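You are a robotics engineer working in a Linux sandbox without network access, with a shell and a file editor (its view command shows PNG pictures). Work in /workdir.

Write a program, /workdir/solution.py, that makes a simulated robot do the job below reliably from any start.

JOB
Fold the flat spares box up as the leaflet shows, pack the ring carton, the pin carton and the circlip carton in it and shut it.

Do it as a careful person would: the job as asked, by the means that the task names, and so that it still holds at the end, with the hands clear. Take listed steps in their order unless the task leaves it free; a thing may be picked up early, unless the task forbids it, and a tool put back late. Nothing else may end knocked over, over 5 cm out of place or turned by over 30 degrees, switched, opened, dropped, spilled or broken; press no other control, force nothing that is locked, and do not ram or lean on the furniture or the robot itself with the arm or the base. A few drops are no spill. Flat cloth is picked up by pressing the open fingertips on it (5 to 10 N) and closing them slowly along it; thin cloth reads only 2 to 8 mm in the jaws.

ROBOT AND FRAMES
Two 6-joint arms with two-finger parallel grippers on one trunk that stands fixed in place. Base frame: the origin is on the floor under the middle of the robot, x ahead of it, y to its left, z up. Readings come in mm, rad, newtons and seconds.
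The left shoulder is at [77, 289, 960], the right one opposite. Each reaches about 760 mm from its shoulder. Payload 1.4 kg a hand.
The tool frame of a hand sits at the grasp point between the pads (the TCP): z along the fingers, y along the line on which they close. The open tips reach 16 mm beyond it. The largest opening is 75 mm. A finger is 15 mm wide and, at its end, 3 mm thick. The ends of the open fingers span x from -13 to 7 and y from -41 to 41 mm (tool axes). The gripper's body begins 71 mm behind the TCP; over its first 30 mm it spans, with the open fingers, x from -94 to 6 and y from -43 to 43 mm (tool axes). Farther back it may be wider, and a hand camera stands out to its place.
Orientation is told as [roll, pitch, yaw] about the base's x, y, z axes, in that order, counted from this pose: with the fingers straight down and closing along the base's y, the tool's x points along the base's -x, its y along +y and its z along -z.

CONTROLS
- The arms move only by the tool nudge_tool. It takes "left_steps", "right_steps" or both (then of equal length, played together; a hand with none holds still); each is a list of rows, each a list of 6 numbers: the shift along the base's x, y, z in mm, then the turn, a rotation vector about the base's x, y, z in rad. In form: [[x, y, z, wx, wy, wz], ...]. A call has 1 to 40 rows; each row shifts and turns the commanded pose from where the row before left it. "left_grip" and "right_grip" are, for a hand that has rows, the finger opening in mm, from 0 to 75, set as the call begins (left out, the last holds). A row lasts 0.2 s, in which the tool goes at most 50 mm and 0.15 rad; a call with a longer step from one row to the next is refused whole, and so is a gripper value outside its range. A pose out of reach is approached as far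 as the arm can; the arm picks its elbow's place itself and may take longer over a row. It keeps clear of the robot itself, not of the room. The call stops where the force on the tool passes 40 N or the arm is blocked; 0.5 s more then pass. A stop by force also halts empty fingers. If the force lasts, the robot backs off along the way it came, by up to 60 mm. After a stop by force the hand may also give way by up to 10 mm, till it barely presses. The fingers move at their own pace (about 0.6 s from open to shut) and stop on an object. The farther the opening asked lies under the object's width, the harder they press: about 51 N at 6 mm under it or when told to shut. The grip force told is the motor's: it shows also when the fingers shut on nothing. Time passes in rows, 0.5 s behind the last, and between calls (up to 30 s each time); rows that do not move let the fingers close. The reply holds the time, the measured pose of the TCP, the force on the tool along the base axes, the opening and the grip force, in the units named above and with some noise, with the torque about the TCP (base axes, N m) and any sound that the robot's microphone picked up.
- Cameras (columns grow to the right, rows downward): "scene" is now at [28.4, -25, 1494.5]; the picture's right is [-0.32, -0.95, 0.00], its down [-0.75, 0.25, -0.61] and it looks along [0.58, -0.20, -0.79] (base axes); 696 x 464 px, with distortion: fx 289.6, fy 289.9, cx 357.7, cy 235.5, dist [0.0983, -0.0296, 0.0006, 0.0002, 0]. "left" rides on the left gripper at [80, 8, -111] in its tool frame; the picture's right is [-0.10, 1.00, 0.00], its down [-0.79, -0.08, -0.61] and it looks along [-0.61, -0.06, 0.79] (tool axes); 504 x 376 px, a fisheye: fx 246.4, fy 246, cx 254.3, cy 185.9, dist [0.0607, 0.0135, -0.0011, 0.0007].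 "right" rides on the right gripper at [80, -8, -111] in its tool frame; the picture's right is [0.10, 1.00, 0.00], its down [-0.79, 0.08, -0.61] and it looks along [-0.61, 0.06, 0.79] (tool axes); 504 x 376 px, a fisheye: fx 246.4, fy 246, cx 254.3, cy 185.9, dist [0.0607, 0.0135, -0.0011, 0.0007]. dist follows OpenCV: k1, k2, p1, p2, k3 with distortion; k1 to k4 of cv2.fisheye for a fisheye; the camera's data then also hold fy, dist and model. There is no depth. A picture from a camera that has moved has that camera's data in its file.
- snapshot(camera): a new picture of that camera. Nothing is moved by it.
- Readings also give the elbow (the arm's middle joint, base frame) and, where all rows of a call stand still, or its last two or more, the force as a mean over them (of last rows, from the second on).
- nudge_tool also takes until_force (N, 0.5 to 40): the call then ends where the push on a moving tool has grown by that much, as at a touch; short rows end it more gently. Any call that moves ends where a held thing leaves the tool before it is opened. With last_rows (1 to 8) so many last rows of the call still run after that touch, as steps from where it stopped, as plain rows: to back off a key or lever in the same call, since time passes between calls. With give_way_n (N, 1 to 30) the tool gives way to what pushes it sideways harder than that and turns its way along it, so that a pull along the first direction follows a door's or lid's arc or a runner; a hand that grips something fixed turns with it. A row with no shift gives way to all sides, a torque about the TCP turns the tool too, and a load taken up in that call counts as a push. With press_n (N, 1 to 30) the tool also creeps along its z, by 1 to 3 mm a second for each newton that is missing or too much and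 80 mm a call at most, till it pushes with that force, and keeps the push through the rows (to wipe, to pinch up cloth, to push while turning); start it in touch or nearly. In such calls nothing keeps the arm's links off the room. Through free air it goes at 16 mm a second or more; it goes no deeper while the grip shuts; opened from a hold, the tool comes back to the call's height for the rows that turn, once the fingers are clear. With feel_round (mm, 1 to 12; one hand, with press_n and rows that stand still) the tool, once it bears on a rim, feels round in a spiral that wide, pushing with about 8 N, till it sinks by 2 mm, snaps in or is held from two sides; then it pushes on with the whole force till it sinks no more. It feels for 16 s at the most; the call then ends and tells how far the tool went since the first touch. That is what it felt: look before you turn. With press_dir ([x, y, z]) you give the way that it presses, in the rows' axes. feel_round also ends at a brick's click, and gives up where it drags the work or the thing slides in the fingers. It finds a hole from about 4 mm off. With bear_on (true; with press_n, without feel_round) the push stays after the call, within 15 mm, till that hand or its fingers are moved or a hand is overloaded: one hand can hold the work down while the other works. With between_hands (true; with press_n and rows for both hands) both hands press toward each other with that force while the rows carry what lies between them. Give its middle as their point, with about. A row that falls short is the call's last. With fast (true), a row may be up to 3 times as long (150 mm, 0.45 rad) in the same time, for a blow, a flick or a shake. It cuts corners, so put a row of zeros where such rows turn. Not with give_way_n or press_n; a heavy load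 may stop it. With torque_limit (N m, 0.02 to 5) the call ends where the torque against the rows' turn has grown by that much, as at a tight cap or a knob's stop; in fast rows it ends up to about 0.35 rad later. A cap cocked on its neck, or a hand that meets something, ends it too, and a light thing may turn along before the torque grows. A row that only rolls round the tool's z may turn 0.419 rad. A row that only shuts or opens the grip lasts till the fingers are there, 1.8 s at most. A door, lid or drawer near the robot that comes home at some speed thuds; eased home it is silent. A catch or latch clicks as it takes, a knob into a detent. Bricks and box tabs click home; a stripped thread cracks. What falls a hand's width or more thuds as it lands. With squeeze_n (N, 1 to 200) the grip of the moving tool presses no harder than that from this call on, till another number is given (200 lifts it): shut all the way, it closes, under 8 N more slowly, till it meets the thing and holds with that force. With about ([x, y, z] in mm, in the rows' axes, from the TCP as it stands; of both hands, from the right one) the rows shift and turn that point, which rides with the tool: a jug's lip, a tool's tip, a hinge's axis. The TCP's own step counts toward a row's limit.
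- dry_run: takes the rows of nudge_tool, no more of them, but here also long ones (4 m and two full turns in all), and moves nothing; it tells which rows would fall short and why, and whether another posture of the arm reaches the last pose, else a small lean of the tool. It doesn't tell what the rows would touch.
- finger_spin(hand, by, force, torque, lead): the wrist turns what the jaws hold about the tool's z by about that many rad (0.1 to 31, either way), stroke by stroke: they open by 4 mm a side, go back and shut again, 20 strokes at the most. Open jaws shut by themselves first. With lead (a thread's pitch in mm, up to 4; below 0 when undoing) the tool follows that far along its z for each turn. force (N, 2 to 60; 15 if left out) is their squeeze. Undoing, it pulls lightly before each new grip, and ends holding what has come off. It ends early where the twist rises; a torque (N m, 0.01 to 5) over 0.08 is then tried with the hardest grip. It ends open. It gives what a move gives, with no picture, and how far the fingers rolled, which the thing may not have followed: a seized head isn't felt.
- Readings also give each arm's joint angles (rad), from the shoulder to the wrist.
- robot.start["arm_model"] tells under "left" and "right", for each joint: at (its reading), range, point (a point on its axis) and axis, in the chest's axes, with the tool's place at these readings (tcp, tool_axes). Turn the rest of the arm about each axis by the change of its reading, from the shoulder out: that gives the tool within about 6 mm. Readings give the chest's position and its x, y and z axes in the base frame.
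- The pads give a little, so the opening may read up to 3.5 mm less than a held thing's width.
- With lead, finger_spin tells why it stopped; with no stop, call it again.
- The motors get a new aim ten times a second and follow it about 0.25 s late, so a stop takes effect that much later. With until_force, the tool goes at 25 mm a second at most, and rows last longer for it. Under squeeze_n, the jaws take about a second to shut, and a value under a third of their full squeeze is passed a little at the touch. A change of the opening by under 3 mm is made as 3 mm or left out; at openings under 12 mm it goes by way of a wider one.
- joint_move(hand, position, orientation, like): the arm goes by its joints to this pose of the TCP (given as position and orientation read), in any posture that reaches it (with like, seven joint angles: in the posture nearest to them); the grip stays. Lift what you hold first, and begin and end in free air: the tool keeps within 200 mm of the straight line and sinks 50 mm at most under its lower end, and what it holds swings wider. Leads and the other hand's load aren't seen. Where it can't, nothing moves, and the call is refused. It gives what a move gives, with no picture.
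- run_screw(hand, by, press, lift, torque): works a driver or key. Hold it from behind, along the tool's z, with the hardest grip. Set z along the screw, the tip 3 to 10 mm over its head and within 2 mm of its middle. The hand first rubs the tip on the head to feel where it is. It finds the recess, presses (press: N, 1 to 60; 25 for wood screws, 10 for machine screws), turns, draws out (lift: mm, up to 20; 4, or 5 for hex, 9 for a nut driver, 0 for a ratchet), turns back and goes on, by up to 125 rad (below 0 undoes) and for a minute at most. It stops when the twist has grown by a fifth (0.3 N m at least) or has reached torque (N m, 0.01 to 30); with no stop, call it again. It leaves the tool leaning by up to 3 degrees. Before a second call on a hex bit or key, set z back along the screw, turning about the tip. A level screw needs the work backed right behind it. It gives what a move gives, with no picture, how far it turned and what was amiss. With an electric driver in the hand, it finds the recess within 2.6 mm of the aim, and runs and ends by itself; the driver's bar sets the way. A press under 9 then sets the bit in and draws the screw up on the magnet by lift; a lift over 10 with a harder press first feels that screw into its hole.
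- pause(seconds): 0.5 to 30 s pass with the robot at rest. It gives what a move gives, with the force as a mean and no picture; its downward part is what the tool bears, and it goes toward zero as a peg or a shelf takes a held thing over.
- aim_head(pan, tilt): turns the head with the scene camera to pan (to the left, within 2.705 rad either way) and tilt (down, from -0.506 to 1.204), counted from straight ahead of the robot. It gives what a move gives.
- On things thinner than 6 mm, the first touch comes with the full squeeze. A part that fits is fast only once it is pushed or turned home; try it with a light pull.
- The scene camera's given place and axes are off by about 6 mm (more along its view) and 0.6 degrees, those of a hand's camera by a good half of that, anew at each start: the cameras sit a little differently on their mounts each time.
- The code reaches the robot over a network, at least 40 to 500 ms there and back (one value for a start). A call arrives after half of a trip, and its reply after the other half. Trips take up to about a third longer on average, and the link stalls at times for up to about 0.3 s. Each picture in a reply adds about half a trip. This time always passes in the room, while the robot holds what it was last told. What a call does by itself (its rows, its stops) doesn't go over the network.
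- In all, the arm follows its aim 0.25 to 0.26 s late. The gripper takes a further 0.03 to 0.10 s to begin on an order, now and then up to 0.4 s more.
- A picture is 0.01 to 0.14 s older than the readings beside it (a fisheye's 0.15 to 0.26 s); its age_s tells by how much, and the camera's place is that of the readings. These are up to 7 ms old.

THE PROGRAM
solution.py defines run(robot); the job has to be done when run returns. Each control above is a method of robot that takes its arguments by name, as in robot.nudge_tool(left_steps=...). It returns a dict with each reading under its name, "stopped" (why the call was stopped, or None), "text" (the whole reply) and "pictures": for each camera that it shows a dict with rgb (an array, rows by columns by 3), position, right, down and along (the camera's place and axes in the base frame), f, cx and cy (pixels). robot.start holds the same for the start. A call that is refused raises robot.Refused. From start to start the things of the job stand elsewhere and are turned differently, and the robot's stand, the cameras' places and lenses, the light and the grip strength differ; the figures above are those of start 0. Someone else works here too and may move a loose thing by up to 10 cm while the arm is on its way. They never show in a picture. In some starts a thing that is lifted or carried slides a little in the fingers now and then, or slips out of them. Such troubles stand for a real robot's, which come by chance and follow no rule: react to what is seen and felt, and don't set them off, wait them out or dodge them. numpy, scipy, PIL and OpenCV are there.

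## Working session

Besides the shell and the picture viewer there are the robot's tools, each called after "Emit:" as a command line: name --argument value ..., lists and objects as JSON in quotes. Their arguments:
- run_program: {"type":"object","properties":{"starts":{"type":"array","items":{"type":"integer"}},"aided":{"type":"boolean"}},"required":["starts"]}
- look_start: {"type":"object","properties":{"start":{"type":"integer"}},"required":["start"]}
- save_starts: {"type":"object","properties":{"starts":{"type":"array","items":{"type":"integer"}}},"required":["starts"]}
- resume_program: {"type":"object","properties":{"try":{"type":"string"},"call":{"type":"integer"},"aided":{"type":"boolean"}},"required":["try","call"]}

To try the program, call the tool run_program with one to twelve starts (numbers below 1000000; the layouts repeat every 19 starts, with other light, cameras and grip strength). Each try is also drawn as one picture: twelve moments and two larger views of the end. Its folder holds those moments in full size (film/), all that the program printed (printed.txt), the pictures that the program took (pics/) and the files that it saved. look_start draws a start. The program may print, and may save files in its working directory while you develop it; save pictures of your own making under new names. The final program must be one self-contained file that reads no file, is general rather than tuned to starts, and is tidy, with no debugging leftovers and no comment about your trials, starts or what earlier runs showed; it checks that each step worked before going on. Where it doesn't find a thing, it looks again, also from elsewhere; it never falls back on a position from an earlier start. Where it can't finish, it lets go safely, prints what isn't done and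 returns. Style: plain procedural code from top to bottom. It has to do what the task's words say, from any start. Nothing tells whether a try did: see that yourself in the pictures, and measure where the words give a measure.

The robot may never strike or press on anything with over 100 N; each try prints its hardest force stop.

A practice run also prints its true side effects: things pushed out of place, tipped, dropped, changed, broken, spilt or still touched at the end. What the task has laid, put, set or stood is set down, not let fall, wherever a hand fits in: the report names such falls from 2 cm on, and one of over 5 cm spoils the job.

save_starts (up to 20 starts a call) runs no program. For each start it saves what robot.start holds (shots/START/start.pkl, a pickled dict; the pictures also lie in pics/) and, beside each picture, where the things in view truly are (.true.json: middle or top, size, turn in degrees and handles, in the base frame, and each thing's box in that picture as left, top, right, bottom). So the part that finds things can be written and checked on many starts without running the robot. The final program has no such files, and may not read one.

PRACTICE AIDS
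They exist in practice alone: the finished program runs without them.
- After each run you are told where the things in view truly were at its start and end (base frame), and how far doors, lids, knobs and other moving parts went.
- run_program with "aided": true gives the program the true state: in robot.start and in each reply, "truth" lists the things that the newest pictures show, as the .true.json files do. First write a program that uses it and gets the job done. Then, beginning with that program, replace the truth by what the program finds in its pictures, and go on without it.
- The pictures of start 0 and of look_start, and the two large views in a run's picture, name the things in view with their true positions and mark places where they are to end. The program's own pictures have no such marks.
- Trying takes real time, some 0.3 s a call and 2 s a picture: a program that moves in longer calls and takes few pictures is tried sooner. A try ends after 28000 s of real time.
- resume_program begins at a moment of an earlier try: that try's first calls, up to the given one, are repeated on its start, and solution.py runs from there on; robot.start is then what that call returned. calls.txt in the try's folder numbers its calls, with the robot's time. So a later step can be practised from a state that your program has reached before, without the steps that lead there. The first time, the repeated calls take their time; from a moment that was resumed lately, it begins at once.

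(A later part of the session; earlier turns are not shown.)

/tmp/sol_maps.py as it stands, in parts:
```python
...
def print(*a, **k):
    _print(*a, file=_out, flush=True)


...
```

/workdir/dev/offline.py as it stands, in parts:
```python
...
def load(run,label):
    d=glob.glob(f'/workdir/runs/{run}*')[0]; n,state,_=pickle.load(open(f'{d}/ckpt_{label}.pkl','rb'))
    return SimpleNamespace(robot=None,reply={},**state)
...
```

```bash
cd /workdir && cat src/m_pack.py src/n_shut.py src/z_dev.py
```

```text
# ---------------------------------------------------------------- packing

CARTON_SQUEEZE, CARRY_HEIGHT = 7.0, 70.0
CLEAR_MIDDLE, CLEAR_HALF = np.array([0.0, 4.0]), np.array([83.0, 53.0])  # the floor that wings and flap leave free


def grip_positions(rots, middles, base):
    """Tool positions at which the fingers' ends lie round cartons at middles that stand at the height base."""
    claws = turned(rots, claw_points(0))
    lowest = claws[..., 2].min(-1)
    low = (claws[..., 2] < lowest[..., None] + 9)[..., None]
    positions = middles - (claws * low).sum(-2) / low.sum(-2)
    positions[..., 2] = base + 3.5 - lowest
    return positions


def free_slots(job, size):
    """Places (u, v, turn) on the box's floor for a carton, and their costs, which are least at the box's ends."""
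    slots = grid_points(np.arange(-72, 73, 8), [-20, -8, 4, 16, 28], np.arange(4) * np.pi / 2)
    half = np.abs(spin(2, slots[:, 2]) @ size)[:, :2] / 2
    spare = CLEAR_HALF - np.abs(slots[:, :2] - CLEAR_MIDDLE) - half
    costs = 0.03 * spare[:, 0] + 0.1 * (half[:, 0] - half.min()) + 0.01 * np.abs(slots[:, 1] - CLEAR_MIDDLE[1])
    for name, (middle, axes) in job.packed.items():
        gaps = np.abs(slots[:, :2] - middle[:2]) - half - (np.abs(axes) @ CARTON_SIZE[name])[:2] / 2
        costs += crowding(gaps.max(1), 5, 16)
    keep = (spare.min(1) > 4) & (costs < 5)
    return slots[keep], costs[keep]


def rate_reaches(job, hand, positions, rots, opening):
    """Costs of going down to these poses from the height at which cartons are carried."""
    paths = positions[:, None] + np.outer([1, 0.4, 0], CARRY_HEIGHT * EZ)
    rated = path_costs(job, hand, paths, np.repeat(rots[:, None], 3, 1), opening, [present_panels(job)] * 3, np.zeros(3))
    balls = local(box_pose(job.x), rated.balls[:, -1])
    for name, pose in job.packed.items():
        gaps = block_gaps(pose, CARTON_SIZE[name] / 2, balls) - RADII
        rated.costs += crowding(gaps.min(1, initial=99), 2, 8)
    costs = np.full(len(positions), np.inf)
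    costs[rated.keep] = rated.costs
    return costs


def plan_pack(job, move):
    size, (middle, axes) = CARTON_SIZE[move.name], job.cartons[move.name]
    slots, slot_costs = free_slots(job, size)
    leans = np.arange(-28, 43, 7) * DEG
    slot, drop_lean = np.divmod(np.arange(len(slots) * len(leans)), len(leans))
    best = NO_PLAN
    for hand in HANDS if len(slots) else ():
        for quarter in range(4):
            width = size[1 - quarter % 2]
            picks = hand_rotation(np.full(len(leans), heading_of(axes[:, 0]) + quarter * np.pi / 2), leans)
            pick_costs = rate_reaches(job, hand, grip_positions(picks, middle, table_height(job)), picks,
                                      min(width + 24, WIDE))
            if pick_costs.min() >= best.total:
                continue
            drops = hand_rotation(job.x[5] + slots[slot, 2] + quarter * np.pi / 2, leans[drop_lean])
            spots = in_box(job, slots[slot] * [1, 1, 0])
            drop_costs = rate_reaches(job, hand, grip_positions(drops, spots, job.x[2] + HALF_CARD), drops, width + 9)
            costs = ((pick_costs + leans ** 2)[:, None] + drop_costs + slot_costs[slot]
                     + ((leans[:, None] - leans[drop_lean]) / (12 * DEG)) ** 2)
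            i, k = np.unravel_index(costs.argmin(), costs.shape)
            if costs[i, k] < best.total:
                best = SimpleNamespace(hand=hand, total=costs[i, k], width=width, rot=picks[i], lean=leans[i],
                                       quarter=quarter, slot=slots[slot[k]], drop_lean=leans[drop_lean[k]])
    return best


def pick_carton(job, name, plan):
    """Takes a carton up. Returns False if it lies elsewhere than the plan thought."""
    hand, (middle, axes) = plan.hand, job.cartons[name]
    position = grip_positions(plan.rot, middle, table_height(job))
    travel(job, hand, (position + CARRY_HEIGHT * EZ, plan.rot), min(plan.width + 24, WIDE))
    wait(job, 0.5)
    if not find_carton(job, take_view(job, hand), name, middle, 130):
        del job.cartons[name]
        return False
    order = 4 if name == "ring" else 2
    twist = wrap(order * heading_of(axes.T @ job.cartons[name][1][:, 0])) / order
    if np.linalg.norm(job.cartons[name][0] - middle) > 22 or abs(twist) > 14 * DEG:
        return False
    middle, axes, rot = job.cartons[name][0], spin(2, twist) @ axes, spin(2, twist) @ plan.rot
    position = grip_positions(rot, middle, table_height(job))
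    slide(job, hand, (position + 24 * EZ, rot), 14)
    settle(job, hand, (position + 24 * EZ, rot))
    slide(job, hand, (position, rot), 7)
    del job.cartons[name]
    shut_jaws(job, hand, CARTON_SQUEEZE)
    check_load(job, plan)
    job.arms[hand].load = local(tool_pose(job, hand), place((middle, axes), CARTON_POINTS * CARTON_SIZE[name]))
    slide(job, hand, (position + CARRY_HEIGHT * EZ, rot), 14)
    check_load(job, plan)
    return True


def check_load(job, plan):
    if not plan.width - 6 < job.arms[plan.hand].opening < plan.width + 4:
        raise Failed("a carton is not in the jaws")


def drop_pose(job, plan):
    """The point of the tool and its load that will touch the floor first, where it is to be, and the tool's rotation."""
    rot = hand_rotation(job.x[5] + plan.slot[2] + plan.quarter * np.pi / 2, plan.drop_lean)
    load = job.arms[plan.hand].load
    lowest = min((load @ rot[2]).min(), rot[2] @ lowest_point(rot))
    tip = load.mean(0) + (lowest - load.mean(0) @ rot[2]) * rot[2]
    return in_box(job, [*plan.slot[:2], HALF_CARD]), rot, tip


def pack_carton(job, move, plan):
    hand = plan.hand
    if job.arms[hand].holds is not None:
        stand_off(job, hand)
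    park(job, OTHER[hand])
    if not pick_carton(job, move.name, plan):
        return
    point, rot, tip = drop_pose(job, plan)
    travel(job, hand, at_tip(point + CARRY_HEIGHT * EZ, rot, tip))
    check_load(job, plan)
    glance(job, hand)
    point, rot, tip = drop_pose(job, plan)
    settle(job, hand, at_tip(point + 58 * EZ, rot, tip), tip)
    slide(job, hand, at_tip(point + 18 * EZ, rot, tip), 12, tip=tip)
    check_load(job, plan)
    touch_down(job, hand, point, rot, tip)
    through(job, hand, [tip_place(job, hand, tip) + 0.5 * EZ] * 2, rot, tip)
    open_jaws(job, hand, job.arms[hand].opening + 10)
    slide(job, hand, at_tip(point + (CARRY_HEIGHT + 10) * EZ, rot, tip), 12, tip=tip)
    loosen(job, 1.5)
    find_carton(job, look(job, hand), move.name, point, 60)


def lies_inside(job, name):
    corners = local(box_pose(job.x), place(job.cartons[name], CARTON_POINTS * CARTON_SIZE[name]))
    return (np.abs(corners[:, :2] - CLEAR_MIDDLE) < CLEAR_HALF + 5).all()


def pack_cartons(job):
    for name in CARTON_SIZE:
        move = SimpleNamespace(planner=plan_pack, player=pack_carton, liked=FLAT_STANDS + WING_STANDS, fair=4.0,
                               panel="lid", name=name)
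        for attempt in range(9):
            if name not in job.cartons:
                let_go(job)
                if search_cartons(job, [name]):
                    raise Failed(f"the {name} carton was not found")
            if lies_inside(job, name):
                box, (middle, axes) = box_pose(job.x), job.cartons[name]
                job.packed[name] = local(box, middle), box[1].T @ axes
                break
            try_move(job, move, attempt // 2)
        else:
            raise Failed(f"the {name} carton is not in the box")


# ---------------------------------------------------------------- shutting the lid

TUCK_LID = 64 * DEG  # the lid's angle at which the flap is pushed over the front wall


def lid_track(job, u, bases, count, every=1):
    """Tool poses (candidate, stage) in which the open hand's front finger brings the lid up and over till it is ajar."""
    back, lid = fold(job, "back") / DEG, fold(job, "lid") / DEG
    # Rows: back wall, lid and the hand's pitch in degrees, the finger's depth past the lid's edge, and its push.
    rows = np.array([(back, lid, -45, 22, 0.8), (88, max(24, lid), -36, 55, 1.5), (90, max(52, lid + 3), -34, 64, 1.5)])
    table = between(rows, np.interp(np.linspace(*rows[[0, 2], :2].sum(1), count), rows[:, :2].sum(1), range(3)))
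    stages = [folded(job, dict(back=row[0] * DEG, lid=row[1] * DEG)) for row in table]
    box = box_pose(job.x)[1]
    turns = table[:, 2:3] * DEG * box[:, 0]
    rots = turn(turns) @ bases[:, None]
    points = claw_points(WIDE, [-np.sign(bases[0, :, 1] @ box[:, 1])])[::every]
    lids = [poses[INDEX["lid"]] for poses in stages]
    positions = [touch_positions(rots[:, k], points, place(lid, [u, 252.6, 0]), lid[1][:, 1], lid[1][:, 2], table[k, 3])[0]
                 for k, lid in enumerate(lids)]
    normals = np.array([lid[1][:, 2] for lid in lids])
    return SimpleNamespace(stages=stages, points=np.stack(positions, 1), rots=rots, turns=turns, normals=normals,
                           forces=table[:, 4:] * normals, steering=0.08)


def lid_stop(job, position, rot, angle):
    """The tool's position, in line with position, at which its rear finger stands just behind the back wall
    and its front finger holds the lid down to angle."""
    box = box_pose(job.x)
    claws = turned(box[1].T @ rot, claw_points(WIDE))
    front = claws[:, 1] < np.median(claws[:, 1])
    v = WALL_V + 5 - claws[~front, 1].min()
    out = np.array([0, np.cos(angle), np.sin(angle)])
    height = (HALF_CARD - ((claws[front] + [0, v - WALL_V, -WALL_H]) @ out).min()) / out[2]
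    return place(box, [local(box, position)[0], v, height])


def tuck_track(job, u):
    """The track on which a fingertip pushes the flap upright."""
    back, lid, flap = (fold(job, name) for name in ("back", "lid", "flap"))
    stages = [folded(job, dict(flap=angle)) for angle in np.linspace(flap, 1.5 * np.pi - back - lid, 12)]
    inward = box_pose(job.x)[1][:, 1]
    points = np.array([place(poses[INDEX["flap"]], [u, 292, -HALF_CARD]) for poses in stages]) - 8 * EZ
    return SimpleNamespace(points=np.vstack([points, points[-1] + 6 * inward]), normals=np.tile(inward, (13, 1)),
                           forces=np.outer([*np.linspace(1, 3.5, 12), 4], inward), steering=0.08)


def tuck_choices(job, hand):
    inward = box_pose(job.x)[1][:, 1]
    rots = tool_choices(heading_of(inward), [15], np.arange(-36, 37, 12), [90, 270])
    tips = TIP + 2.5 * np.sign(rots[:, :, 1] @ inward)[:, None] * EY
    us = np.repeat([-20, 0, 20], len(rots))
    rots, tips = np.tile(rots, (3, 1, 1)), np.tile(tips, (3, 1))
    points = in_box(job, us[:, None, None] * EX + [[0, -100, 76], [0, -56, 62]])
    stages = [folded(job, dict(back=np.pi / 2, lid=TUCK_LID, flap=flap * DEG)) for flap in (57, 115)]
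    rated = path_costs(job, hand, points - np.einsum("nij,nj->ni", rots, tips)[:, None], np.repeat(rots[:, None], 2, 1),
                       0, stages, 4 * inward, ("flap", "lid", *FRONT_PANELS), FINGER_SIDE != 0)
    rated.rots, rated.tips, rated.us = rots[rated.keep], tips[rated.keep], us[rated.keep]
    rated.costs += 1 + rated.rots[:, 2, 2] + 0.005 * np.abs(rated.us)
    return rated


def plan_shut(job, move):
    tucks, options = {hand: tuck_choices(job, hand) for hand in HANDS}, []
    touched = ["lid", "flap", "back", "back ear-", "back ear+"]
    for u, twist in grid_points([-30, 0, 30], [90, 270], [0])[:, :2]:
        bases = tool_choices(box_heading(job, -EY), [0], np.arange(-30, 31, 10), [twist])
        track = lid_track(job, u, bases, 7, 3)
        start = track.points[:, :1] - 35 * track.rots[:, :1, :, 2] - 8 * track.normals[0]
        stops = [[lid_stop(job, position, rot, angle) for angle in (TUCK_LID, np.pi / 2)]
                 for position, rot in zip(track.points[:, -1], track.rots[:, -1])]
        positions, rots = np.concatenate([start, track.points, stops], 1), track.rots[:, [0, *range(7), 6, 6]]
        forces = np.vstack([np.zeros(3), track.forces, -2 * EZ, -6 * EZ])
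        for hand in HANDS:
            rated = path_costs(job, hand, positions, rots, WIDE, track.stages[:1] + track.stages, forces, touched,
                               FINGER_SIDE != 0)
            rated.costs += 3 * (1 + bases[rated.keep, 2, 2]) + 0.003 * abs(u)
            tuck = tucks[OTHER[hand]]
            for i in best_few(rated, 6) if len(tuck.keep) else ():
                costs = (tuck.costs + crowding(arms_gap(tuck.balls, rated.balls[i, -2:]).min(1), 16, 40)
                         + crowding(arms_gap(tuck.aimed, rated.aimed[i, -2:]).min(1), 14, 30))
                k = costs.argmin()
                pusher = SimpleNamespace(hand=OTHER[hand], rot=tuck.rots[k], tip=tuck.tips[k], at=tuck.us[k])
                options.append(SimpleNamespace(hand=hand, cost=rated.costs[i] + costs[k], balls=rated.balls[i, :-2],
                                               aimed=rated.aimed[i, :-2], rot=bases[rated.keep[i]], tip=np.zeros(3), at=u,
                                               points=track.points[0], forces=track.forces, pusher=pusher))
    return pair_up(job, options, "rim", track.stages)


def bring_lid_over(job, plan):
    hand = plan.hand
    track = lid_track(job, plan.at, plan.rot[None], 20)
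    rot = track.rots[0, 0]
    travel(job, hand, (track.points[0, 0] - 35 * rot[:, 2] - 8 * track.normals[0], rot), WIDE)
    glance(job, hand)
    track = lid_track(job, plan.at, plan.rot[None], 20)
    track.points = track.points[0]
    slide(job, hand, (track.points[0] - 6 * track.normals[0], track.rots[0, 0]), 8)
    expect(job, "back", 70 * DEG, 15 * DEG)
    expect(job, "lid", 40 * DEG, 15 * DEG)
    if push_along(job, plan, track, 30, 1, 25)[0] < 17:
        raise Failed("the lid did not come over")
    plan.rot = track.rots[0, -1]
    expect(job, "back", 88 * DEG, 2 * DEG)
    expect(job, "lid", 52 * DEG, 5 * DEG)


def lower_lid(job, plan, angle, force):
    here = tool_pose(job, plan.hand)[0]
    goal = lid_stop(job, here, plan.rot, angle)
    if here[2] > goal[2] + 1:
        down = np.tile(-EZ, (4, 1))
        points = np.linspace([*goal[:2], here[2]], goal, 4)
        push_along(job, plan, SimpleNamespace(points=points, normals=down, forces=force * down, steering=0.05), 12, 4, 15)
    expect(job, "lid", angle, 4 * DEG)


def draw_back(job, hand, offsets):
    """Takes a hand off the box through offsets in the box frame."""
    position, rot = tool_pose(job, hand)
    job.arms[hand].holds = None
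    through(job, hand, position + np.array(offsets) @ box_pose(job.x)[1].T, rot, np.zeros(3), free=True)


def tuck_flap(job, plan):
    """While one hand holds the lid ajar, the other pushes the flap upright and keeps it so till it is in the box."""
    pusher, holder = plan.pusher, job.arms[plan.hand]
    draw_back(job, pusher.hand, [(0, 0, 0), (0, -2, 3), (0, -14, 8), (0, -28, 16), (0, -40, 24)])
    travel(job, pusher.hand, at_tip(in_box(job, [pusher.at, -100, 76]), pusher.rot, pusher.tip))
    lower_lid(job, plan, TUCK_LID, 1.6)
    glance(job, pusher.hand)
    track = tuck_track(job, pusher.at)
    slide(job, pusher.hand, at_tip(track.points[0] - 5 * track.normals[0], pusher.rot, pusher.tip), 8, tip=pusher.tip)
    holder.holds, holder.hold_aim = np.zeros(3), holder.aim.copy()
    pusher.force = push_along(job, pusher, track, 9, 1.5, 12)[1]
    holder.holds = None
    reach = box_tip(job, pusher)[1]
    if reach < -60:
        raise Failed("the flap did not go over the front wall")
    for angle, back in ((70, 2.5), (75, 4.25), (80, 5.5)):
        lean_on(job, pusher, [pusher.at, reach - back, 56], [0, 3.5, 0], 2)
        lower_lid(job, plan, angle * DEG, 4)
    draw_back(job, pusher.hand, [(0, -1, 0), (0, -5, 3), (0, -14, 10), (0, -25, 25)])


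def shut_lid(job, move, plan):
    take_hold(job, plan)
    bring_lid_over(job, plan)
    tuck_flap(job, plan)
    lower_lid(job, plan, 92 * DEG, 5)
    wait(job, 3)
    draw_back(job, plan.hand, [(0, min(up, 10), up) for up in (1, 3, 5, 8, 11, 14, 18, 22, 35, 50)])
    for name, angle in (("back", 88), ("lid", 93), ("flap", 86)):
        expect(job, name, angle * DEG, 20 * DEG)
    glance(job, plan.pusher.hand)


def shut_box(job):
    move = SimpleNamespace(planner=plan_shut, player=shut_lid, liked=FLAT_STANDS + WING_STANDS, fair=3.5, panel="flap")
    for attempt in range(4):
        try_move(job, move, attempt)
        if fold(job, "back") + fold(job, "lid") > 172 * DEG:
            return
    raise Failed("the lid does not stay shut")


# ---------------------------------------------------------------- the job

STEPS = [("finding the flat box", survey),
         ("standing the side walls up", raise_sides),
         ("folding the ears in", fold_ears),
         ("raising the front wall", raise_front),
         ("rolling the inner wall over till its tabs click", lock_front),
         ("squaring the back ears", square_back_ears),
         ("raising the back wall", raise_back),
         ("folding the lid's wings and flap", fold_wings),
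         ("packing the cartons", pack_cartons),
         ("shutting the lid", shut_box)]


def run(robot):
    job = new_job(robot)
    for k, (_, step) in enumerate(STEPS):
        try:
            step(job)
        except (Failed, robot.Refused) as trouble:
            print(f"Stopped, as {trouble}. Not done: {'; '.join(what for what, _ in STEPS[k:])}.")
            break
    else:
        print("The box is folded, packed and shut.")
    try:
        let_go(job)
    except (Failed, robot.Refused) as trouble:
        print(f"The hands are not both clear, as {trouble}.")
# ---------------------------------------------------------------- DEV HARNESS
import pickle, copy, base64, time, traceback
np.set_printoptions(precision=1, suppress=True, linewidth=200)
DEV = SimpleNamespace(calls=0, log=[], truth={}, views=[], moved=True, step='')


_out = open('out.txt', 'w')
_print = print


def print(*a, **k):
    _print(*a, file=_out, flush=True)


class Proxy:
    def __init__(self, robot):
        self._r = robot
        self.start = robot.start
        self.Refused = robot.Refused

    def __getattr__(self, name):
        f = getattr(self._r, name)

        def call(**kw):
            DEV.calls += 1
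            r = f(**kw)
            if name == 'snapshot' and DEV.moved:
                DEV.truth = {}
            DEV.moved = name != 'snapshot'
            for t in r.get('truth', []) or []:
                DEV.truth[t['name'].replace('flat spares box ', '')] = t
            DEV.log.append((DEV.calls, name, kw, {k: v for k, v in r.items() if k != 'pictures'}))
            if name != 'snapshot':
                extra = [l for l in r['text'].split('\n') if not l.startswith(('clock', 'left_', 'right_', 'chest', 'head pan', 'left joints', 'right joints', 'stops so far'))]
                if extra:
                    print('   [%d]' % DEV.calls, ' | '.join(extra)[:260])
            return r
        return call


TRUE_NAMES = ['left side', 'left front ear', 'left back ear', 'right side', 'right front ear', 'right back ear', 'front wall', 'wall top', 'inner wall', 'back wall', 'lid', 'lid flap', 'left lid wing', 'right lid wing']
SHORT = ['s-', 'fe-', 'be-', 's+', 'fe+', 'be+', 'fr', 'rim', 'in', 'bk', 'lid', 'flp', 'w-', 'w+']


def frozen(job):
    return {k: copy.deepcopy(v) for k, v in vars(job).items() if k not in ('robot', 'reply')}


_new_view = new_view


def new_view(job, name, picture):
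    ok, buf = cv2.imencode('.png', picture['rgb'])
    DEV.views.append((DEV.calls, name, {k: v for k, v in picture.items() if k != 'rgb'}, buf, frozen(job), dict(DEV.truth)))
    return _new_view(job, name, picture)


def ckpt(job, label, step=None, quiet=False):
    pickle.dump((DEV.calls, frozen(job), step or label), open('ckpt_%s.pkl' % label, 'wb'))
    if not quiet: print('--- %s at call %d, clock %.0f' % (label, DEV.calls, job.reply.get('clock', 0)))


def dev_job(robot):
    robot = Proxy(robot)
    if RESUME is None:
        return new_job(robot), None
    label, blob = RESUME
    DEV.calls, state, step = pickle.loads(base64.b64decode(blob))
    label = label or step
    return SimpleNamespace(robot=robot, reply=robot.start, **state), label


def run(robot):
    job, label = dev_job(robot)
    try:
        for name, step in DEV_STEPS:
            if label is not None and name != label:
                continue
            label = None
            ckpt(job, name)
            DEV.step = name
            step(job)
        ckpt(job, 'end')
        let_go(job)
    except Exception:
        print(''.join(l for l in traceback.format_exc(limit=-4).splitlines(True) if l.startswith('  File') or not l.startswith(' ')))
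        ckpt(job, 'fail')
    finally:
        pickle.dump((DEV.log, DEV.views), open('log.pkl', 'wb'))
```

```bash
cd /workdir && cat src/f_clear.py src/g_survey.py; cat dev/common.py build.py p
```

```text
# ---------------------------------------------------------------- keeping clear

FINGER_BALLS = np.array([[x, y, z, r] for xs, y, z, r in (
    ((-4, 3), 1.4, 13, 3), ((-8.5, -2.5, 3.5), 1.9, 7, 3.5), ((-13.5, -5.5, 3), 3, 0, 4.5),
    ((-20.5, -9, 2.5), 4.2, -9, 5.5), ((-28, -13, 2), 5.8, -20, 7), ((-39.5, -19.5, 0.5), 8.3, -34, 9.5),
    ((-63, -42, -21, -1.5), 12, -51, 13)) for x in xs])
BODY_BALLS = np.array([[x, y, -79, 18] for x in (-78, -52, -26, -1) for y in (-31, 0, 31)]
                      + [[-44, 0, z, 36] for z in (-115, -150, -180)]
                      + [[88, 0, -122, 32], [50, 0, -120, 13], [22, 0, -120, 16]])
# Rows: the joint at which a link begins, a share of its length, the radius, and a shift along the wrist's axis.
LINK_BALLS = np.array([[3, 1, 32, 85], [3, 1, 33, 45], [3, 0.5, 42, 0], [3, 0, 45, 0], [2, 0.85, 42, 0],
                       [2, 0.65, 45, 0], [2, 0.45, 50, 0], [2, 0.22, 60, 0], [2, 0, 68, 0], [1, 0.7, 48, 0],
                       [1, 0.45, 48, 0]])
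RADII = np.concatenate([FINGER_BALLS[:, 3], FINGER_BALLS[:, 3], BODY_BALLS[:, 3], LINK_BALLS[:, 2]])
FINGER_SIDE = np.repeat([1, -1, 0], [len(FINGER_BALLS)] * 2 + [len(BODY_BALLS) + len(LINK_BALLS)])
NEAR_TIP = np.concatenate([FINGER_BALLS[:, 2] > -12] * 2 + [np.zeros(len(BODY_BALLS) + len(LINK_BALLS), bool)])
CAMERA_BALL = 2 * len(FINGER_BALLS) + len(BODY_BALLS) - 3
COARSE = ~NEAR_TIP | (RADII == 4.5)
SHELF_POSE, SHELF_HALF = (np.array([0.0, 0.0, 852.0]), np.eye(3)), np.array([168.0, 425.0, 28.0])
WIDE, PINCH_OPENING = 75.0, 38.0


def arm_balls(hand, q, position, rot, opening):
    """Middles of the balls that cover a hand at these poses, and its arm."""
    fingers = [FINGER_BALLS[:, :3] * [1, side, 1] for side in (1, -1)]
    spread = (rot[..., 1] * np.asarray(opening)[..., None] / 2)[..., None, :] * FINGER_SIDE[:-len(LINK_BALLS), None]
    points, axes = chain(hand, q)[2:]
    first, share = LINK_BALLS[:, 0].astype(int), LINK_BALLS[:, 1:2]
    links = points[..., first, :] * (1 - share) + points[..., first + 1, :] * share + axes[..., 4:5, :] * LINK_BALLS[:, 3:]
    return np.concatenate([position[..., None, :] + spread + turned(rot, np.vstack(fingers + [BODY_BALLS[:, :3]])), links], -2)


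def present_balls(job, hand):
    arm = job.arms[hand]
    return arm_balls(hand, arm.q, *tool_pose(job, hand), arm.opening)


def shelf_gaps(balls):
    gaps = block_gaps(SHELF_POSE, SHELF_HALF, balls) - RADII - 6
    gaps[..., -2:] = np.inf
    return gaps


def room_gaps(job, balls):
    """Each ball's distance from the table, the robot's shelf, the leaflet and the loose cartons."""
    gaps = np.minimum(shelf_gaps(balls) + RADII, thing_gaps(job, balls))
    own_arm = np.linalg.norm(balls[..., -6:, :] - balls[..., CAMERA_BALL, None, :], axis=-1) - RADII[-6:]
    gaps[..., CAMERA_BALL] = np.minimum(gaps[..., CAMERA_BALL], own_arm.min(-1, initial=999))
    return np.minimum(gaps, np.where(NEAR_TIP, np.inf, balls[..., 2] - job.x[2] - HALF_CARD)) - RADII


def card_gaps(poses, balls, touched=(), touching=NEAR_TIP):
    """Each ball's distance from the raised panels. Balls marked in touching may meet the touched ones;
    a name with ~ before it is left out altogether."""
    gaps = np.full(balls.shape[:-1], 99.0)
    heights = balls[..., 2] - RADII
    for panel, pose in zip(PANELS, poses):
        top = (panel.corners @ pose[1][2, :2]).max() + pose[0][2]
        if top > poses[0][0][2] + 2 and "~" + panel.name not in touched:
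            near = (heights < top + 25) & ~(touching & (panel.name in touched))
            gaps[near] = np.minimum(gaps[near], panel_distance(panel, pose, balls[near]))
    return np.where(gaps < 99, gaps - RADII, gaps)


def arms_gap(balls, others):
    """Least distance of each set of balls from the sets of the other arm."""
    a = balls[..., COARSE, :].astype(np.float32)
    b = others[..., COARSE, :].reshape(-1, 3).astype(np.float32)
    squares = (a * a).sum(-1)[..., None] + (b * b).sum(-1) - 2 * a @ b.T
    gaps = np.sqrt(np.maximum(squares, 0)) - np.resize(RADII[COARSE], len(b)).astype(np.float32)
    return (gaps.min(-1) - RADII[COARSE]).min(-1)


def crowding(gap, least, ample):
    """A cost that is 0 for an ample gap, 1 for the least that will do, and soon far more below it."""
    short = np.maximum(ample - gap, 0) / (ample - least)
    return short ** 2 + 30 * np.maximum(short - 1, 0)


def aimed_balls(hand, q, forces, opening):
    """The balls where the motors aim while they push, which the robot keeps clear of itself, and the joints' room."""
    aims = q + push_offset(hand, q, forces)
    return arm_balls(hand, aims, *chain(hand, aims)[:2], opening), np.minimum(aims - JOINT_LOW, JOINT_HIGH - aims).min(-1)


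def path_costs(job, hand, positions, rots, opening, stages, forces, touched=(), touching=NEAR_TIP):
    """Rates candidate paths (first axis). stages has the panels' poses at each step (second axis)."""
    q, room = motor_joints(job, hand, positions, rots)
    costs = crowding(room.min(1), 0.06, 0.35) + 40 * (np.abs(np.diff(q, axis=1)) > 1.2).any((1, 2))
    keep = np.flatnonzero(costs < 6)
    balls = arm_balls(hand, q[keep], positions[keep], rots[keep], opening)
    gaps = room_gaps(job, balls)
    for k, poses in enumerate(stages):
        gaps[:, k] = np.minimum(gaps[:, k], card_gaps(poses, balls[:, k], touched, touching))
    costs = costs[keep] + crowding((gaps / np.where(FINGER_SIDE != 0, 1.0, 2.0)).min((1, 2), initial=99), 3, 10)
    keep, balls, costs = keep[costs < 8], balls[costs < 8], costs[costs < 8]
    aimed, room = aimed_balls(hand, q[keep], np.broadcast_to(forces, q.shape[:2] + np.shape(forces)[-1:])[keep], opening)
    costs += crowding(room.min(1), 0.03, 0.12) + crowding(shelf_gaps(aimed).min((1, 2), initial=99), 6, 22)
    costs += crowding(MOST_LEAD - lead_size(aimed[..., 0, :] - balls[..., 0, :]).max(1, initial=0), -8, 20)
    costs += job.variety * job.random.random(len(costs))
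    return SimpleNamespace(keep=keep, costs=costs, balls=balls, aimed=aimed)


def hand_gaps(job, hand, q, opening, poses):
    """The balls of a free hand at these joint positions, and its clearance at each."""
    position, rot = true_chain(job, hand, q, 0.0)[:2]
    balls = arm_balls(hand, q, position, rot, opening)
    gaps = np.minimum(room_gaps(job, balls), card_gaps(poses, balls)).min(1)
    gaps = np.minimum(gaps, (balls[:, NEAR_TIP, 2].min(1) - table_height(job) - 6))
    if job.arms[hand].load is not None:
        load = position[:, None] + turned(rot, job.arms[hand].load)
        apart = [panel_distance(panel, pose, load) for panel, pose in zip(PANELS, poses)]
        gaps = np.minimum(gaps, np.min(apart + [thing_gaps(job, load), load[..., 2] - table_height(job)], (0, 2)))
    other = job.arms[OTHER[hand]]
    aimed = aimed_balls(OTHER[hand], other.aim, np.zeros(3), other.opening)[0]
    return balls, np.minimum(gaps, arms_gap(balls, np.array([present_balls(job, OTHER[hand]), aimed])) - 12)


def random_step(job, hand, q):
    """Joint positions near q, more often higher up and nearer to where the hand parks."""
    random = job.random
    position, rot = true_chain(job, hand, q, 0.0)[:2]
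    home = motor_joints(job, hand, *park_pose(hand))[0]
    way = (EZ * random.uniform(0.2, 1) + unit((ARM_BASE[hand] - position) * [1, 1, 0]) * random.uniform(0, 0.7)
           + random.normal(0, 0.35, 3) * [1, 1, 0])
    step, room = motor_joints(job, hand, position + random.uniform(20, 110) * way, rot)
    if room < 0.03 or random.random() < 0.3:
        step = q + (home - q) * random.uniform(0, 0.5, 6) + random.normal(0, 0.08, 6) - [0, 0.1, 0, 0, 0, 0]
    return np.clip(step, JOINT_LOW + [0.05, 0.05, 0.45, 0.05, 0.05, 0.05], JOINT_HIGH - 0.05)


def find_route(job, hand, goal, opening):
    """Joint positions through which the hand gets clear of everything to the joints goal."""
    start, poses = job.arms[hand].q, present_panels(job)
    ends, end_gaps = hand_gaps(job, hand, np.array([start, goal]), opening, poses)

    def clear(a, b, slack):
        balls, gaps = hand_gaps(job, hand, np.linspace(a, b, int(np.abs(b - a).max() / 0.04) + 2), opening, poses)
        need = np.linalg.norm(balls[:, None] - ends, axis=-1).max(-1) * 0.2 + np.minimum(end_gaps, 15) - 3
        return (gaps >= np.minimum(need.min(1), 18) - slack).all()

    trees, route = ([[start]], [[goal]]), [start, goal]
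    for attempt in range(1200):
        slack = attempt / 100
        if attempt == 0 and clear(start, goal, slack):
            break
        tree, other = trees[attempt % 2], trees[1 - attempt % 2]
        branch = tree[job.random.integers(len(tree))]
        step = random_step(job, hand, branch[-1])
        if clear(branch[-1], step, slack):
            tree.append(branch + [step])
            meeting = other[job.random.integers(len(other) // 2, len(other))]
            if clear(step, meeting[-1], slack):
                route = (tree[-1] + meeting[::-1])[::1 - 2 * (attempt % 2)]
                break
    else:
        raise Failed(f"no clear way was found for the {hand} hand")
    short = [0]
    while short[-1] < len(route) - 1:
        short.append(next((k for k in range(len(route) - 1, short[-1] + 1, -1)
                           if clear(route[short[-1]], route[k], slack)), short[-1] + 1))
    return [route[k] for k in short]


def travel(job, hand, pose, grip=None, speed=1.0):
    """Takes a free hand to a pose by a clear route."""
    goal, room = motor_joints(job, hand, *pose)
    if room < -0.03:
        raise Failed(f"the {hand} hand cannot reach where it is needed")
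    opening = job.arms[hand].opening
    route = find_route(job, hand, goal, opening if grip is None else max(grip, opening))
    fine = np.concatenate([np.linspace(a, b, 30) for a, b in zip(route, route[1:])])
    tips = chain(hand, fine)[0]
    length = np.r_[0, np.cumsum(np.maximum(np.abs(np.diff(fine, axis=0)).max(1) / 0.1,
                                           np.linalg.norm(np.diff(tips, axis=0), axis=1) / 34) + 1e-6)] / speed
    share = np.sin(np.linspace(0, 1.25, int(length[-1] * 1.2) + 3)[1:]) / np.sin(1.25)
    q = np.stack([np.interp(share * length[-1], length, fine[:, j]) for j in range(6)], 1)
    if follow(job, {hand: true_chain(job, hand, q, 0.0)[:2]}, {hand: grip}, free=True):
        raise Failed(f"the {hand} hand met something on its way")


def stand_off(job, hand, distance=30.0):
    """Lets go, and draws a hand back from what it touches."""
    arm = job.arms[hand]
    position, rot = tool_pose(job, hand)
    ways = [EZ - 0.6 * rot[:, 2], EZ + unit((ARM_BASE[hand] - position) * [1, 1, 0]), -rot[:, 2]]
    if arm.gripping:
        send(job, {hand: arm.q[None]}, rest=1)
        open_jaws(job, hand, min(max(PINCH_OPENING, arm.opening + 12), WIDE))
        ways, distance = ways[-1:] + ways, max(distance, 45)
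    arm.holds = None
    for way in ways:
        goal = (position + distance * unit(way), rot)
        if motor_joints(job, hand, *goal)[1] > 0:
            follow(job, {hand: line(tool_pose(job, hand), goal, 12)}, free=True)
            return


def park(job, hand):
    if job.arms[hand].holds is not None:
        stand_off(job, hand)
    if np.linalg.norm(tool_pose(job, hand)[0] - park_pose(hand)[0]) > 40:
        travel(job, hand, park_pose(hand))


# ---------------------------------------------------------------- looking round

def take_view(job, name):
    return new_view(job, name, take_picture(job, name))


def look(job, name):
    """Takes a picture and corrects the filter by the box's edges in it."""
    view = take_view(job, name)
    fit_box(job, view)
    return view


def glance(job, hand):
    """Checks the box with a hand's camera, and with the other cameras too if anything is in doubt."""
    loosen(job, 1.0, 0.5 * DEG)
    views, trial = [take_view(job, hand)], twin(job)
    fit_box(trial, views[0])
    if crease_spreads(job).max() > 6 * DEG or fit_share(views) < 0.75:
        views, trial = views + [take_view(job, name) for name in (OTHER[hand], "scene")], twin(job)
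        read_creases(trial, views)
    if fit_share(views) < 0.65:
        raise Failed("the box does not look as it should")
    job.x, job.cov = trial.x, trial.cov


def aim_head(job, pan):
    take_reply(job, job.robot.aim_head(pan=float(pan), tilt=1.0))


def locate_box(job, near, reach):
    """Searches the head camera's pictures for the box. Returns the view that shows it."""
    for pan in (0.0, -0.5, 0.5):
        aim_head(job, heading_of(near) + pan)
        view, trial = take_view(job, "scene"), twin(job)
        score, x, y, yaw = find_box(job, view, near, reach, np.arange(0, 360, 4) * DEG)
        trial.x[STAND] = x, y, wrap(yaw)
        loosen(trial, shift=12)
        read_creases(trial, [view])
        if score > 0.4 and fit_share([view]) > 0.65:
            job.x, job.cov = trial.x, trial.cov
            return view
    raise Failed("the box was not found")


def look_again(job):
    """With the hands parked, finds where the box is and how it is folded."""
    loosen(job, 4, 5 * DEG)
    aim_head(job, heading_of(job.x))
    views, trial = [take_view(job, name) for name in ("scene", *HANDS)], twin(job)
    read_creases(trial, views)
    if fit_share(views[:1]) > 0.85:
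        job.x, job.cov = trial.x, trial.cov
    else:
        locate_box(job, job.x[:2], 300)
        read_creases(job, views)


def view_pose(job, hand, target, distance, twist=0.0, sideways=0.0):
    """A clear pose from which the hand's camera sees target just beyond the fingertips, or None."""
    toward = bearing(hand, target)
    eye, axes = camera_mount(job, hand)
    for lean in np.arange(0, 1.0, 0.1):
        rot = hand_rotation(toward + twist, np.hypot(lean, sideways), toward + np.arctan2(sideways, lean))
        position = target - rot @ (eye + distance * unit(axes @ [0, -0.2, 1]))
        position[2] = max(position[2], job.x[2] + 75)
        q, room = motor_joints(job, hand, position, rot)
        if room > 0.12 and hand_gaps(job, hand, q[None], WIDE, present_panels(job))[1][0] > 25:
            return position, rot
    return None


def calibrate(job, hand):
    """Looks at the flat blank from several postures, which shows the arm's and the camera's errors."""
    fingers = 0
    for twist, sideways, distance in ((0, 0, 300), (0.9, 0.3, 260), (-0.9, -0.3, 260), (0, 0, 235)):
        pose = view_pose(job, hand, in_box(job, [0, 30, 0]), distance, twist, sideways)
        if pose is None:
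            continue
        travel(job, hand, pose, WIDE)
        wait(job, 0.5)
        picture = take_picture(job, hand)
        if fingers < 2:
            fingers += fit_fingers(job, hand, picture)
        view, trial = new_view(job, hand, picture), twin(job)
        fit_box(trial, view)
        if fit_share([view]) > 0.7:
            job.x, job.cov = trial.x, trial.cov
        else:
            park(job, hand)
            look_again(job)
    park(job, hand)


def note_cartons(job, view, names):
    """Notes where a view shows these cartons. Returns those that it does not show."""
    return [name for name in names if not find_carton(job, view, name, np.array([420.0, 0, 0]), 480)]


def search_cartons(job, names):
    """Looks for cartons with the head, then with the hands' cameras. Returns those that were not found."""
    for pan in (-0.4, 0.3):
        if names:
            aim_head(job, pan)
            names = note_cartons(job, look(job, "scene"), names)
    aim_head(job, heading_of(job.x))
    for hand, x, y in (("right", 270, -120), ("right", 480, -120), ("left", 270, 150), ("left", 480, 150)):
        pose = view_pose(job, hand, np.array([x, y, job.x[2]]), 330) if names else None
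        if pose is not None:
            travel(job, hand, pose, WIDE)
            names = note_cartons(job, look(job, hand), names)
            park(job, hand)
    return names


def survey(job):
    """Finds the blank, the leaflet, the table and the cartons, and the errors of the arms and cameras."""
    paths = {hand: line(tool_pose(job, hand), park_pose(hand), rows=12) for hand in HANDS}
    follow(job, paths, {hand: WIDE for hand in HANDS}, free=True)
    view = locate_box(job, np.array([400.0, 80.0]), 400)
    for pan in (0.7, -0.3):
        if find_leaflet(job, view):
            break
        aim_head(job, pan)
        view = look(job, "scene")
    for hand in HANDS:
        calibrate(job, hand)
    aim_head(job, heading_of(job.x))
    view = look(job, "scene")
    find_leaflet(job, view)
    find_table(job, view)
    search_cartons(job, note_cartons(job, view, CARTON_SIZE))


def tipbox(job,h,T=TIP): return local(box_pose(job.x),tip_place(job,h,T))
def tr(name): return DEV.truth.get(TRUE_NAMES[SHORT.index(name)],{}).get('now',np.nan)
def tb():
    b=DEV.truth.get('flat spares box'); return b['centre']+[b['yaw'],b['tilt']] if b else [0]*5
def cheat(job):
    for n,k in zip(TRUE_NAMES,PANELS[1:]):
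        t=DEV.truth.get(n,{}).get('now')
        if t is not None: expect(job,k.name,t*DEG,1*DEG)
def trs(job=None):
    s=''
    for i,k in enumerate(SHORT):
        t=tr(k); e=job.x[FOLDS][i]/DEG if job else t
        if abs(t-DEV.shown.get(k,0))>2.5 or abs(t-e)>6: s+=' %s %.0f'%(k,t)+('/%.0f'%e if abs(t-e)>2.5 else '')+('MISS' if abs(t-e)>12 else ''); DEV.shown[k]=t
    return s+(' TILT %.0f'%tb()[4] if tb()[4]>1 else '')
DEV.shown={}; DEV.cheat=True; DEV.extra=True; DEV.verbose=False
def snap(job,*names):
    for n in names: take_picture(job,n)
def note(job,hand,tag=''):
    b=tb(); print('%4d %s %s box %.0f %.0f y%.0f (%+.0f %+.0f %+.0f)'%(DEV.calls,hand[0],tag,b[0],b[1],b[3],job.x[0]-b[0],job.x[1]-b[1],wrap(job.x[5]-b[3]*DEG)/DEG)+trs(job))
_glance=glance; _look_again=look_again; _read=read_creases; _fit_share=fit_share
def fit_share(views):
    DEV.share=' '.join('%d/%d'%(v.fit.shown,v.fit.sought) for v in views); return _fit_share(views)
def glance(job,hand):
    try: _glance(job,hand)
    finally: note(job,hand,DEV.share)
def look_again(job):
    try: _look_again(job)
    finally: note(job,'A',DEV.share)
_find_plan=find_plan
def find_plan(job,move):
    t=time.process_time(); name=move.planner.__name__[5:]+' '+getattr(move,'panel',getattr(move,'name',''))
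    try: p=_find_plan(job,move)
    finally: t=time.process_time()-t
    B=box_pose(job.x)[1]
    print('%4d >> %s: %s %.1f/%.1f at %s z %s hold %s %s var %.1f %.0fs'%(DEV.calls,name,p.hand[0],getattr(p,'cost',0),p.total,np.round(getattr(p,'at',getattr(p,'slot',0))),(B.T@p.rot[:,2]*100).round(),getattr(p,'spot',[0,0])[:2],(B.T@getattr(p,'hold_rot',B)[:,2]*100).round(),job.variety,t))
    return p
_slide_box=slide_box
def slide_box(job,piece):
    print('%4d >> slide %s at %s from %s to %s'%(DEV.calls,piece.hand[0],piece.spot,(piece.route[0]/[1,1,DEG]).round(),(piece.route[-1]/[1,1,DEG]).round())); _slide_box(job,piece)
_try_move=try_move
def try_move(job,move,attempt):
    ckpt(job,'%d'%DEV.calls,DEV.step,True); _try_move(job,move,attempt)
def _failed(self,*a):
    Exception.__init__(self,*a); print('%4d !! %s'%(DEV.calls,a[0]),trs())
Failed.__init__=_failed
_lean_on=lean_on
def lean_on(job,plan,point,force,rows=5):
    _lean_on(job,plan,point,force,rows)
    if DEV.verbose: print('       lean',np.array(point,float),force,'at',box_tip(job,plan),trs())
_push_along=push_along
def push_along(job,plan,track,*a):
    r=_push_along(job,plan,track,*a); print('       pushed %.0f%% %.1f N'%(100*r[0]/(len(track.points)-1),np.linalg.norm(r[1])),trs()); return r
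DEV_STEPS=[(f.__name__,f) for _,f in STEPS]
#!/usr/bin/env python3
"""build.py EXPERIMENT [RUN LABEL]: joins src/*.py and a dev script into solution.py"""
import sys,glob,base64,pickle
parts=[f for f in sorted(glob.glob('/workdir/src/[a-y]_*.py'))]
s=''.join(open(f).read() for f in parts)
if sys.argv[1]!='final':
    res='None'
    if len(sys.argv)>2:
        d=sorted(glob.glob('/workdir/runs/'+(sys.argv[2] if '_' in sys.argv[2] else '%03d_*'%int(sys.argv[2]))))[0]
        b=open(f'{d}/ckpt_{sys.argv[3]}.pkl','rb').read()
        res=repr((sys.argv[4] if len(sys.argv)>4 else '',base64.b64encode(b).decode())); print('resume',d.split('/')[-1],'call',pickle.loads(b)[0])
    s+='\n\nRESUME = '+res+'\n'+open('/workdir/src/z_dev.py').read()+open('/workdir/dev/common.py').read()+'\n\n'+open(f'/workdir/dev/{sys.argv[1]}.py').read()
open('/workdir/solution.py','w').write(s.rstrip()+'\n')
compile(s,'solution.py','exec')
import os,builtins,dis,types
os.makedirs('/tmp/chk',exist_ok=True); os.chdir('/tmp/chk'); g={'__name__':'x'}; code=compile(s,'solution.py','exec'); exec(code,g)
def names(c):
    for i in dis.get_instructions(c):
        if i.opname=='LOAD_GLOBAL' and i.argval not in g and not hasattr(builtins,i.argval): print('UNDEFINED',i.argval,'in',c.co_name)
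    for k in c.co_consts:
        if isinstance(k,types.CodeType): names(k)
names(code)
#!/bin/bash
n=${1:-$(ls /workdir/runs | tail -1 | cut -c1-3)}
for d in /workdir/runs/${n}*; do echo "== $(basename $d)"; grep -v '^$' $d/out.txt | grep -E "${3:-.}" | cut -c1-${2:-230}; done
```

```bash
cd /workdir && cat dev/offline.py dev/ed.py; cat dev/plans.py; nproc; python3 - <<'E'
import json
for s in range(19):
    t=json.load(open(f'/workdir/shots/{s}/pics/000_scene.true.json')) if __import__('os').path.exists(f'/workdir/shots/{s}/pics/000_scene.true.json') else None
    if t is None:
        import glob; print(glob.glob(f'/workdir/shots/{s}/*')+glob.glob(f'/workdir/shots/{s}/*/*')); break
    t=t if isinstance(t,list) else t.get('things',t)
    print(s,' | '.join('%s %.0f %.0f %.0f'%(x['name'][:4],*x['centre'][:2],x['yaw']) for x in t if 'centre' in x and ('carton' in x['name'] or 'leaf' in x['name'] or x['name']=='flat spares box')))
E
```

```text
"""loads the built solution without running it; make(start) gives a job at the true layout"""
import sys,pickle,json,glob,os
os.chdir('/tmp'); src=open('/workdir/solution.py').read(); exec(compile(src,'solution.py','exec')); print=_print
def make(s):
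    st=pickle.load(open(f'/workdir/shots/{s}/start.pkl','rb')); job=new_job(SimpleNamespace(start=st))
    T={}
    for f in glob.glob(f'/workdir/shots/{s}/**/*.true.json',recursive=True):
        for t in json.load(open(f))['things']: T[t['name']]=t
    b=T['flat spares box']; job.x[[0,1,5]]=*b['centre'][:2],b['yaw']*DEG
    view=_new_view(job,'scene',st['pictures']['scene']); find_leaflet(job,view)
    job.table=(np.array([-500.,-1000]),10.,np.ones((200,200),np.float32))
    job.cartons={k[:-7]:(np.array(t['centre']),spin(2,t['yaw']*DEG)) for k,t in T.items() if 'carton' in k}
    for h in HANDS: job.arms[h].q=solve_joints(h,*park_pose(h))[0]
    return job
def load(run,label):
    d=glob.glob(f'/workdir/runs/{run}*')[0]; n,state,_=pickle.load(open(f'{d}/ckpt_{label}.pkl','rb'))
    return SimpleNamespace(robot=None,reply={},**state)
def views_of(run):
    d=glob.glob(f'/workdir/runs/{run}*')[0]; log,views=pickle.load(open(d+'/log.pkl','rb')); out=[]
    for c,name,pic,buf,state,truth in views:
        out.append(SimpleNamespace(call=c,name=name,pic=dict(pic,rgb=cv2.imdecode(buf,1)),job=SimpleNamespace(robot=None,reply={},**state),truth=truth))
    return log,out
def sub(path, old, new):
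    s=open('/workdir/'+path).read()
    assert old in s, (path, old)
    open('/workdir/'+path,'w').write(s.replace(old,new,1))
def rep(path, a, b, new):
    s=open('/workdir/'+path).read(); i=s.index(a); j=s.index(b,i+1) if b else len(s)
    open('/workdir/'+path,'w').write(s[:i]+new+s[j:])
exec(open('/workdir/dev/offline.py').read())
for s in range(19):
    job=make(s); out='%2d'%s
    for sg in (-1,1):
        p=plan_lift(job,side_move(job,sg))
        if p is NO_PLAN: out+='   %-44s'%'none'; continue
        B=box_pose(job.x)[1]; out+='   %s %.1f/%.1f at %4.0f z%-16s y%-15s'%(p.hand[0],p.cost,p.total,p.at[1],(B.T@p.rot[:,2]*100).round().astype(int),(B.T@p.rot[:,1]*100).round().astype(int))
    print(out)
2
0 flat 484 100 -9 | ring 482 -226 -63 | pin  589 -179 -159 | circ 415 -128 177
1 flat 490 120 4 | ring 612 -178 -52 | pin  485 -88 15 | circ 445 -173 -140
2 flat 437 122 14 | ring 409 -154 -121 | pin  487 -105 123 | circ 289 -77 168
3 flat 465 247 -160 | ring 431 -119 -96 | pin  531 -169 56 | circ 362 -14 164
4 flat 372 136 2 | ring 448 -132 167 | pin  535 -189 -83 | circ 525 -75 -74
5 flat 367 73 40 | ring 548 -103 148 | pin  608 44 177 | circ 419 -175 180
6 flat 428 58 -3 | ring 625 -138 -59 | pin  462 -198 113 | circ 343 -167 13
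7 flat 509 208 13 | ring 574 -42 146 | pin  499 -83 90 | circ 517 -164 143
8 flat 317 106 -22 | ring 224 -187 -103 | pin  206 -80 -97 | circ 395 -174 -171
9 flat 494 115 0 | ring 457 -171 -111 | pin  669 -77 164 | circ 362 -132 -41
10 flat 331 113 15 | ring 319 -183 128 | pin  199 -94 -164 | circ 416 -123 89
11 flat 378 106 20 | ring 284 -132 124 | pin  454 -94 -67 | circ 444 -179 69
12 flat 449 51 -15 | ring 368 -212 -168 | pin  533 -213 163 | circ 604 -146 81
13 flat 459 157 20 | ring 509 -105 111 | pin  408 -192 -41 | circ 630 -114 -91
14 flat 301 43 7 | ring 238 -277 -94 | pin  200 -173 138 | circ 333 -280 -172
15 flat 355 105 15 | ring 355 -171 -72 | pin  435 -197 33 | circ 459 -111 -172
16 flat 359 159 22 | ring 342 -188 72 | pin  454 -85 115 | circ 235 -62 9
17 flat 427 135 36 | ring 315 -131 -164 | pin  535 -163 -39 | circ 515 -101 -160
18 flat 338 138 24 | ring 473 -67 -132 | pin  530 -124 74 | circ 567 -29 55
```

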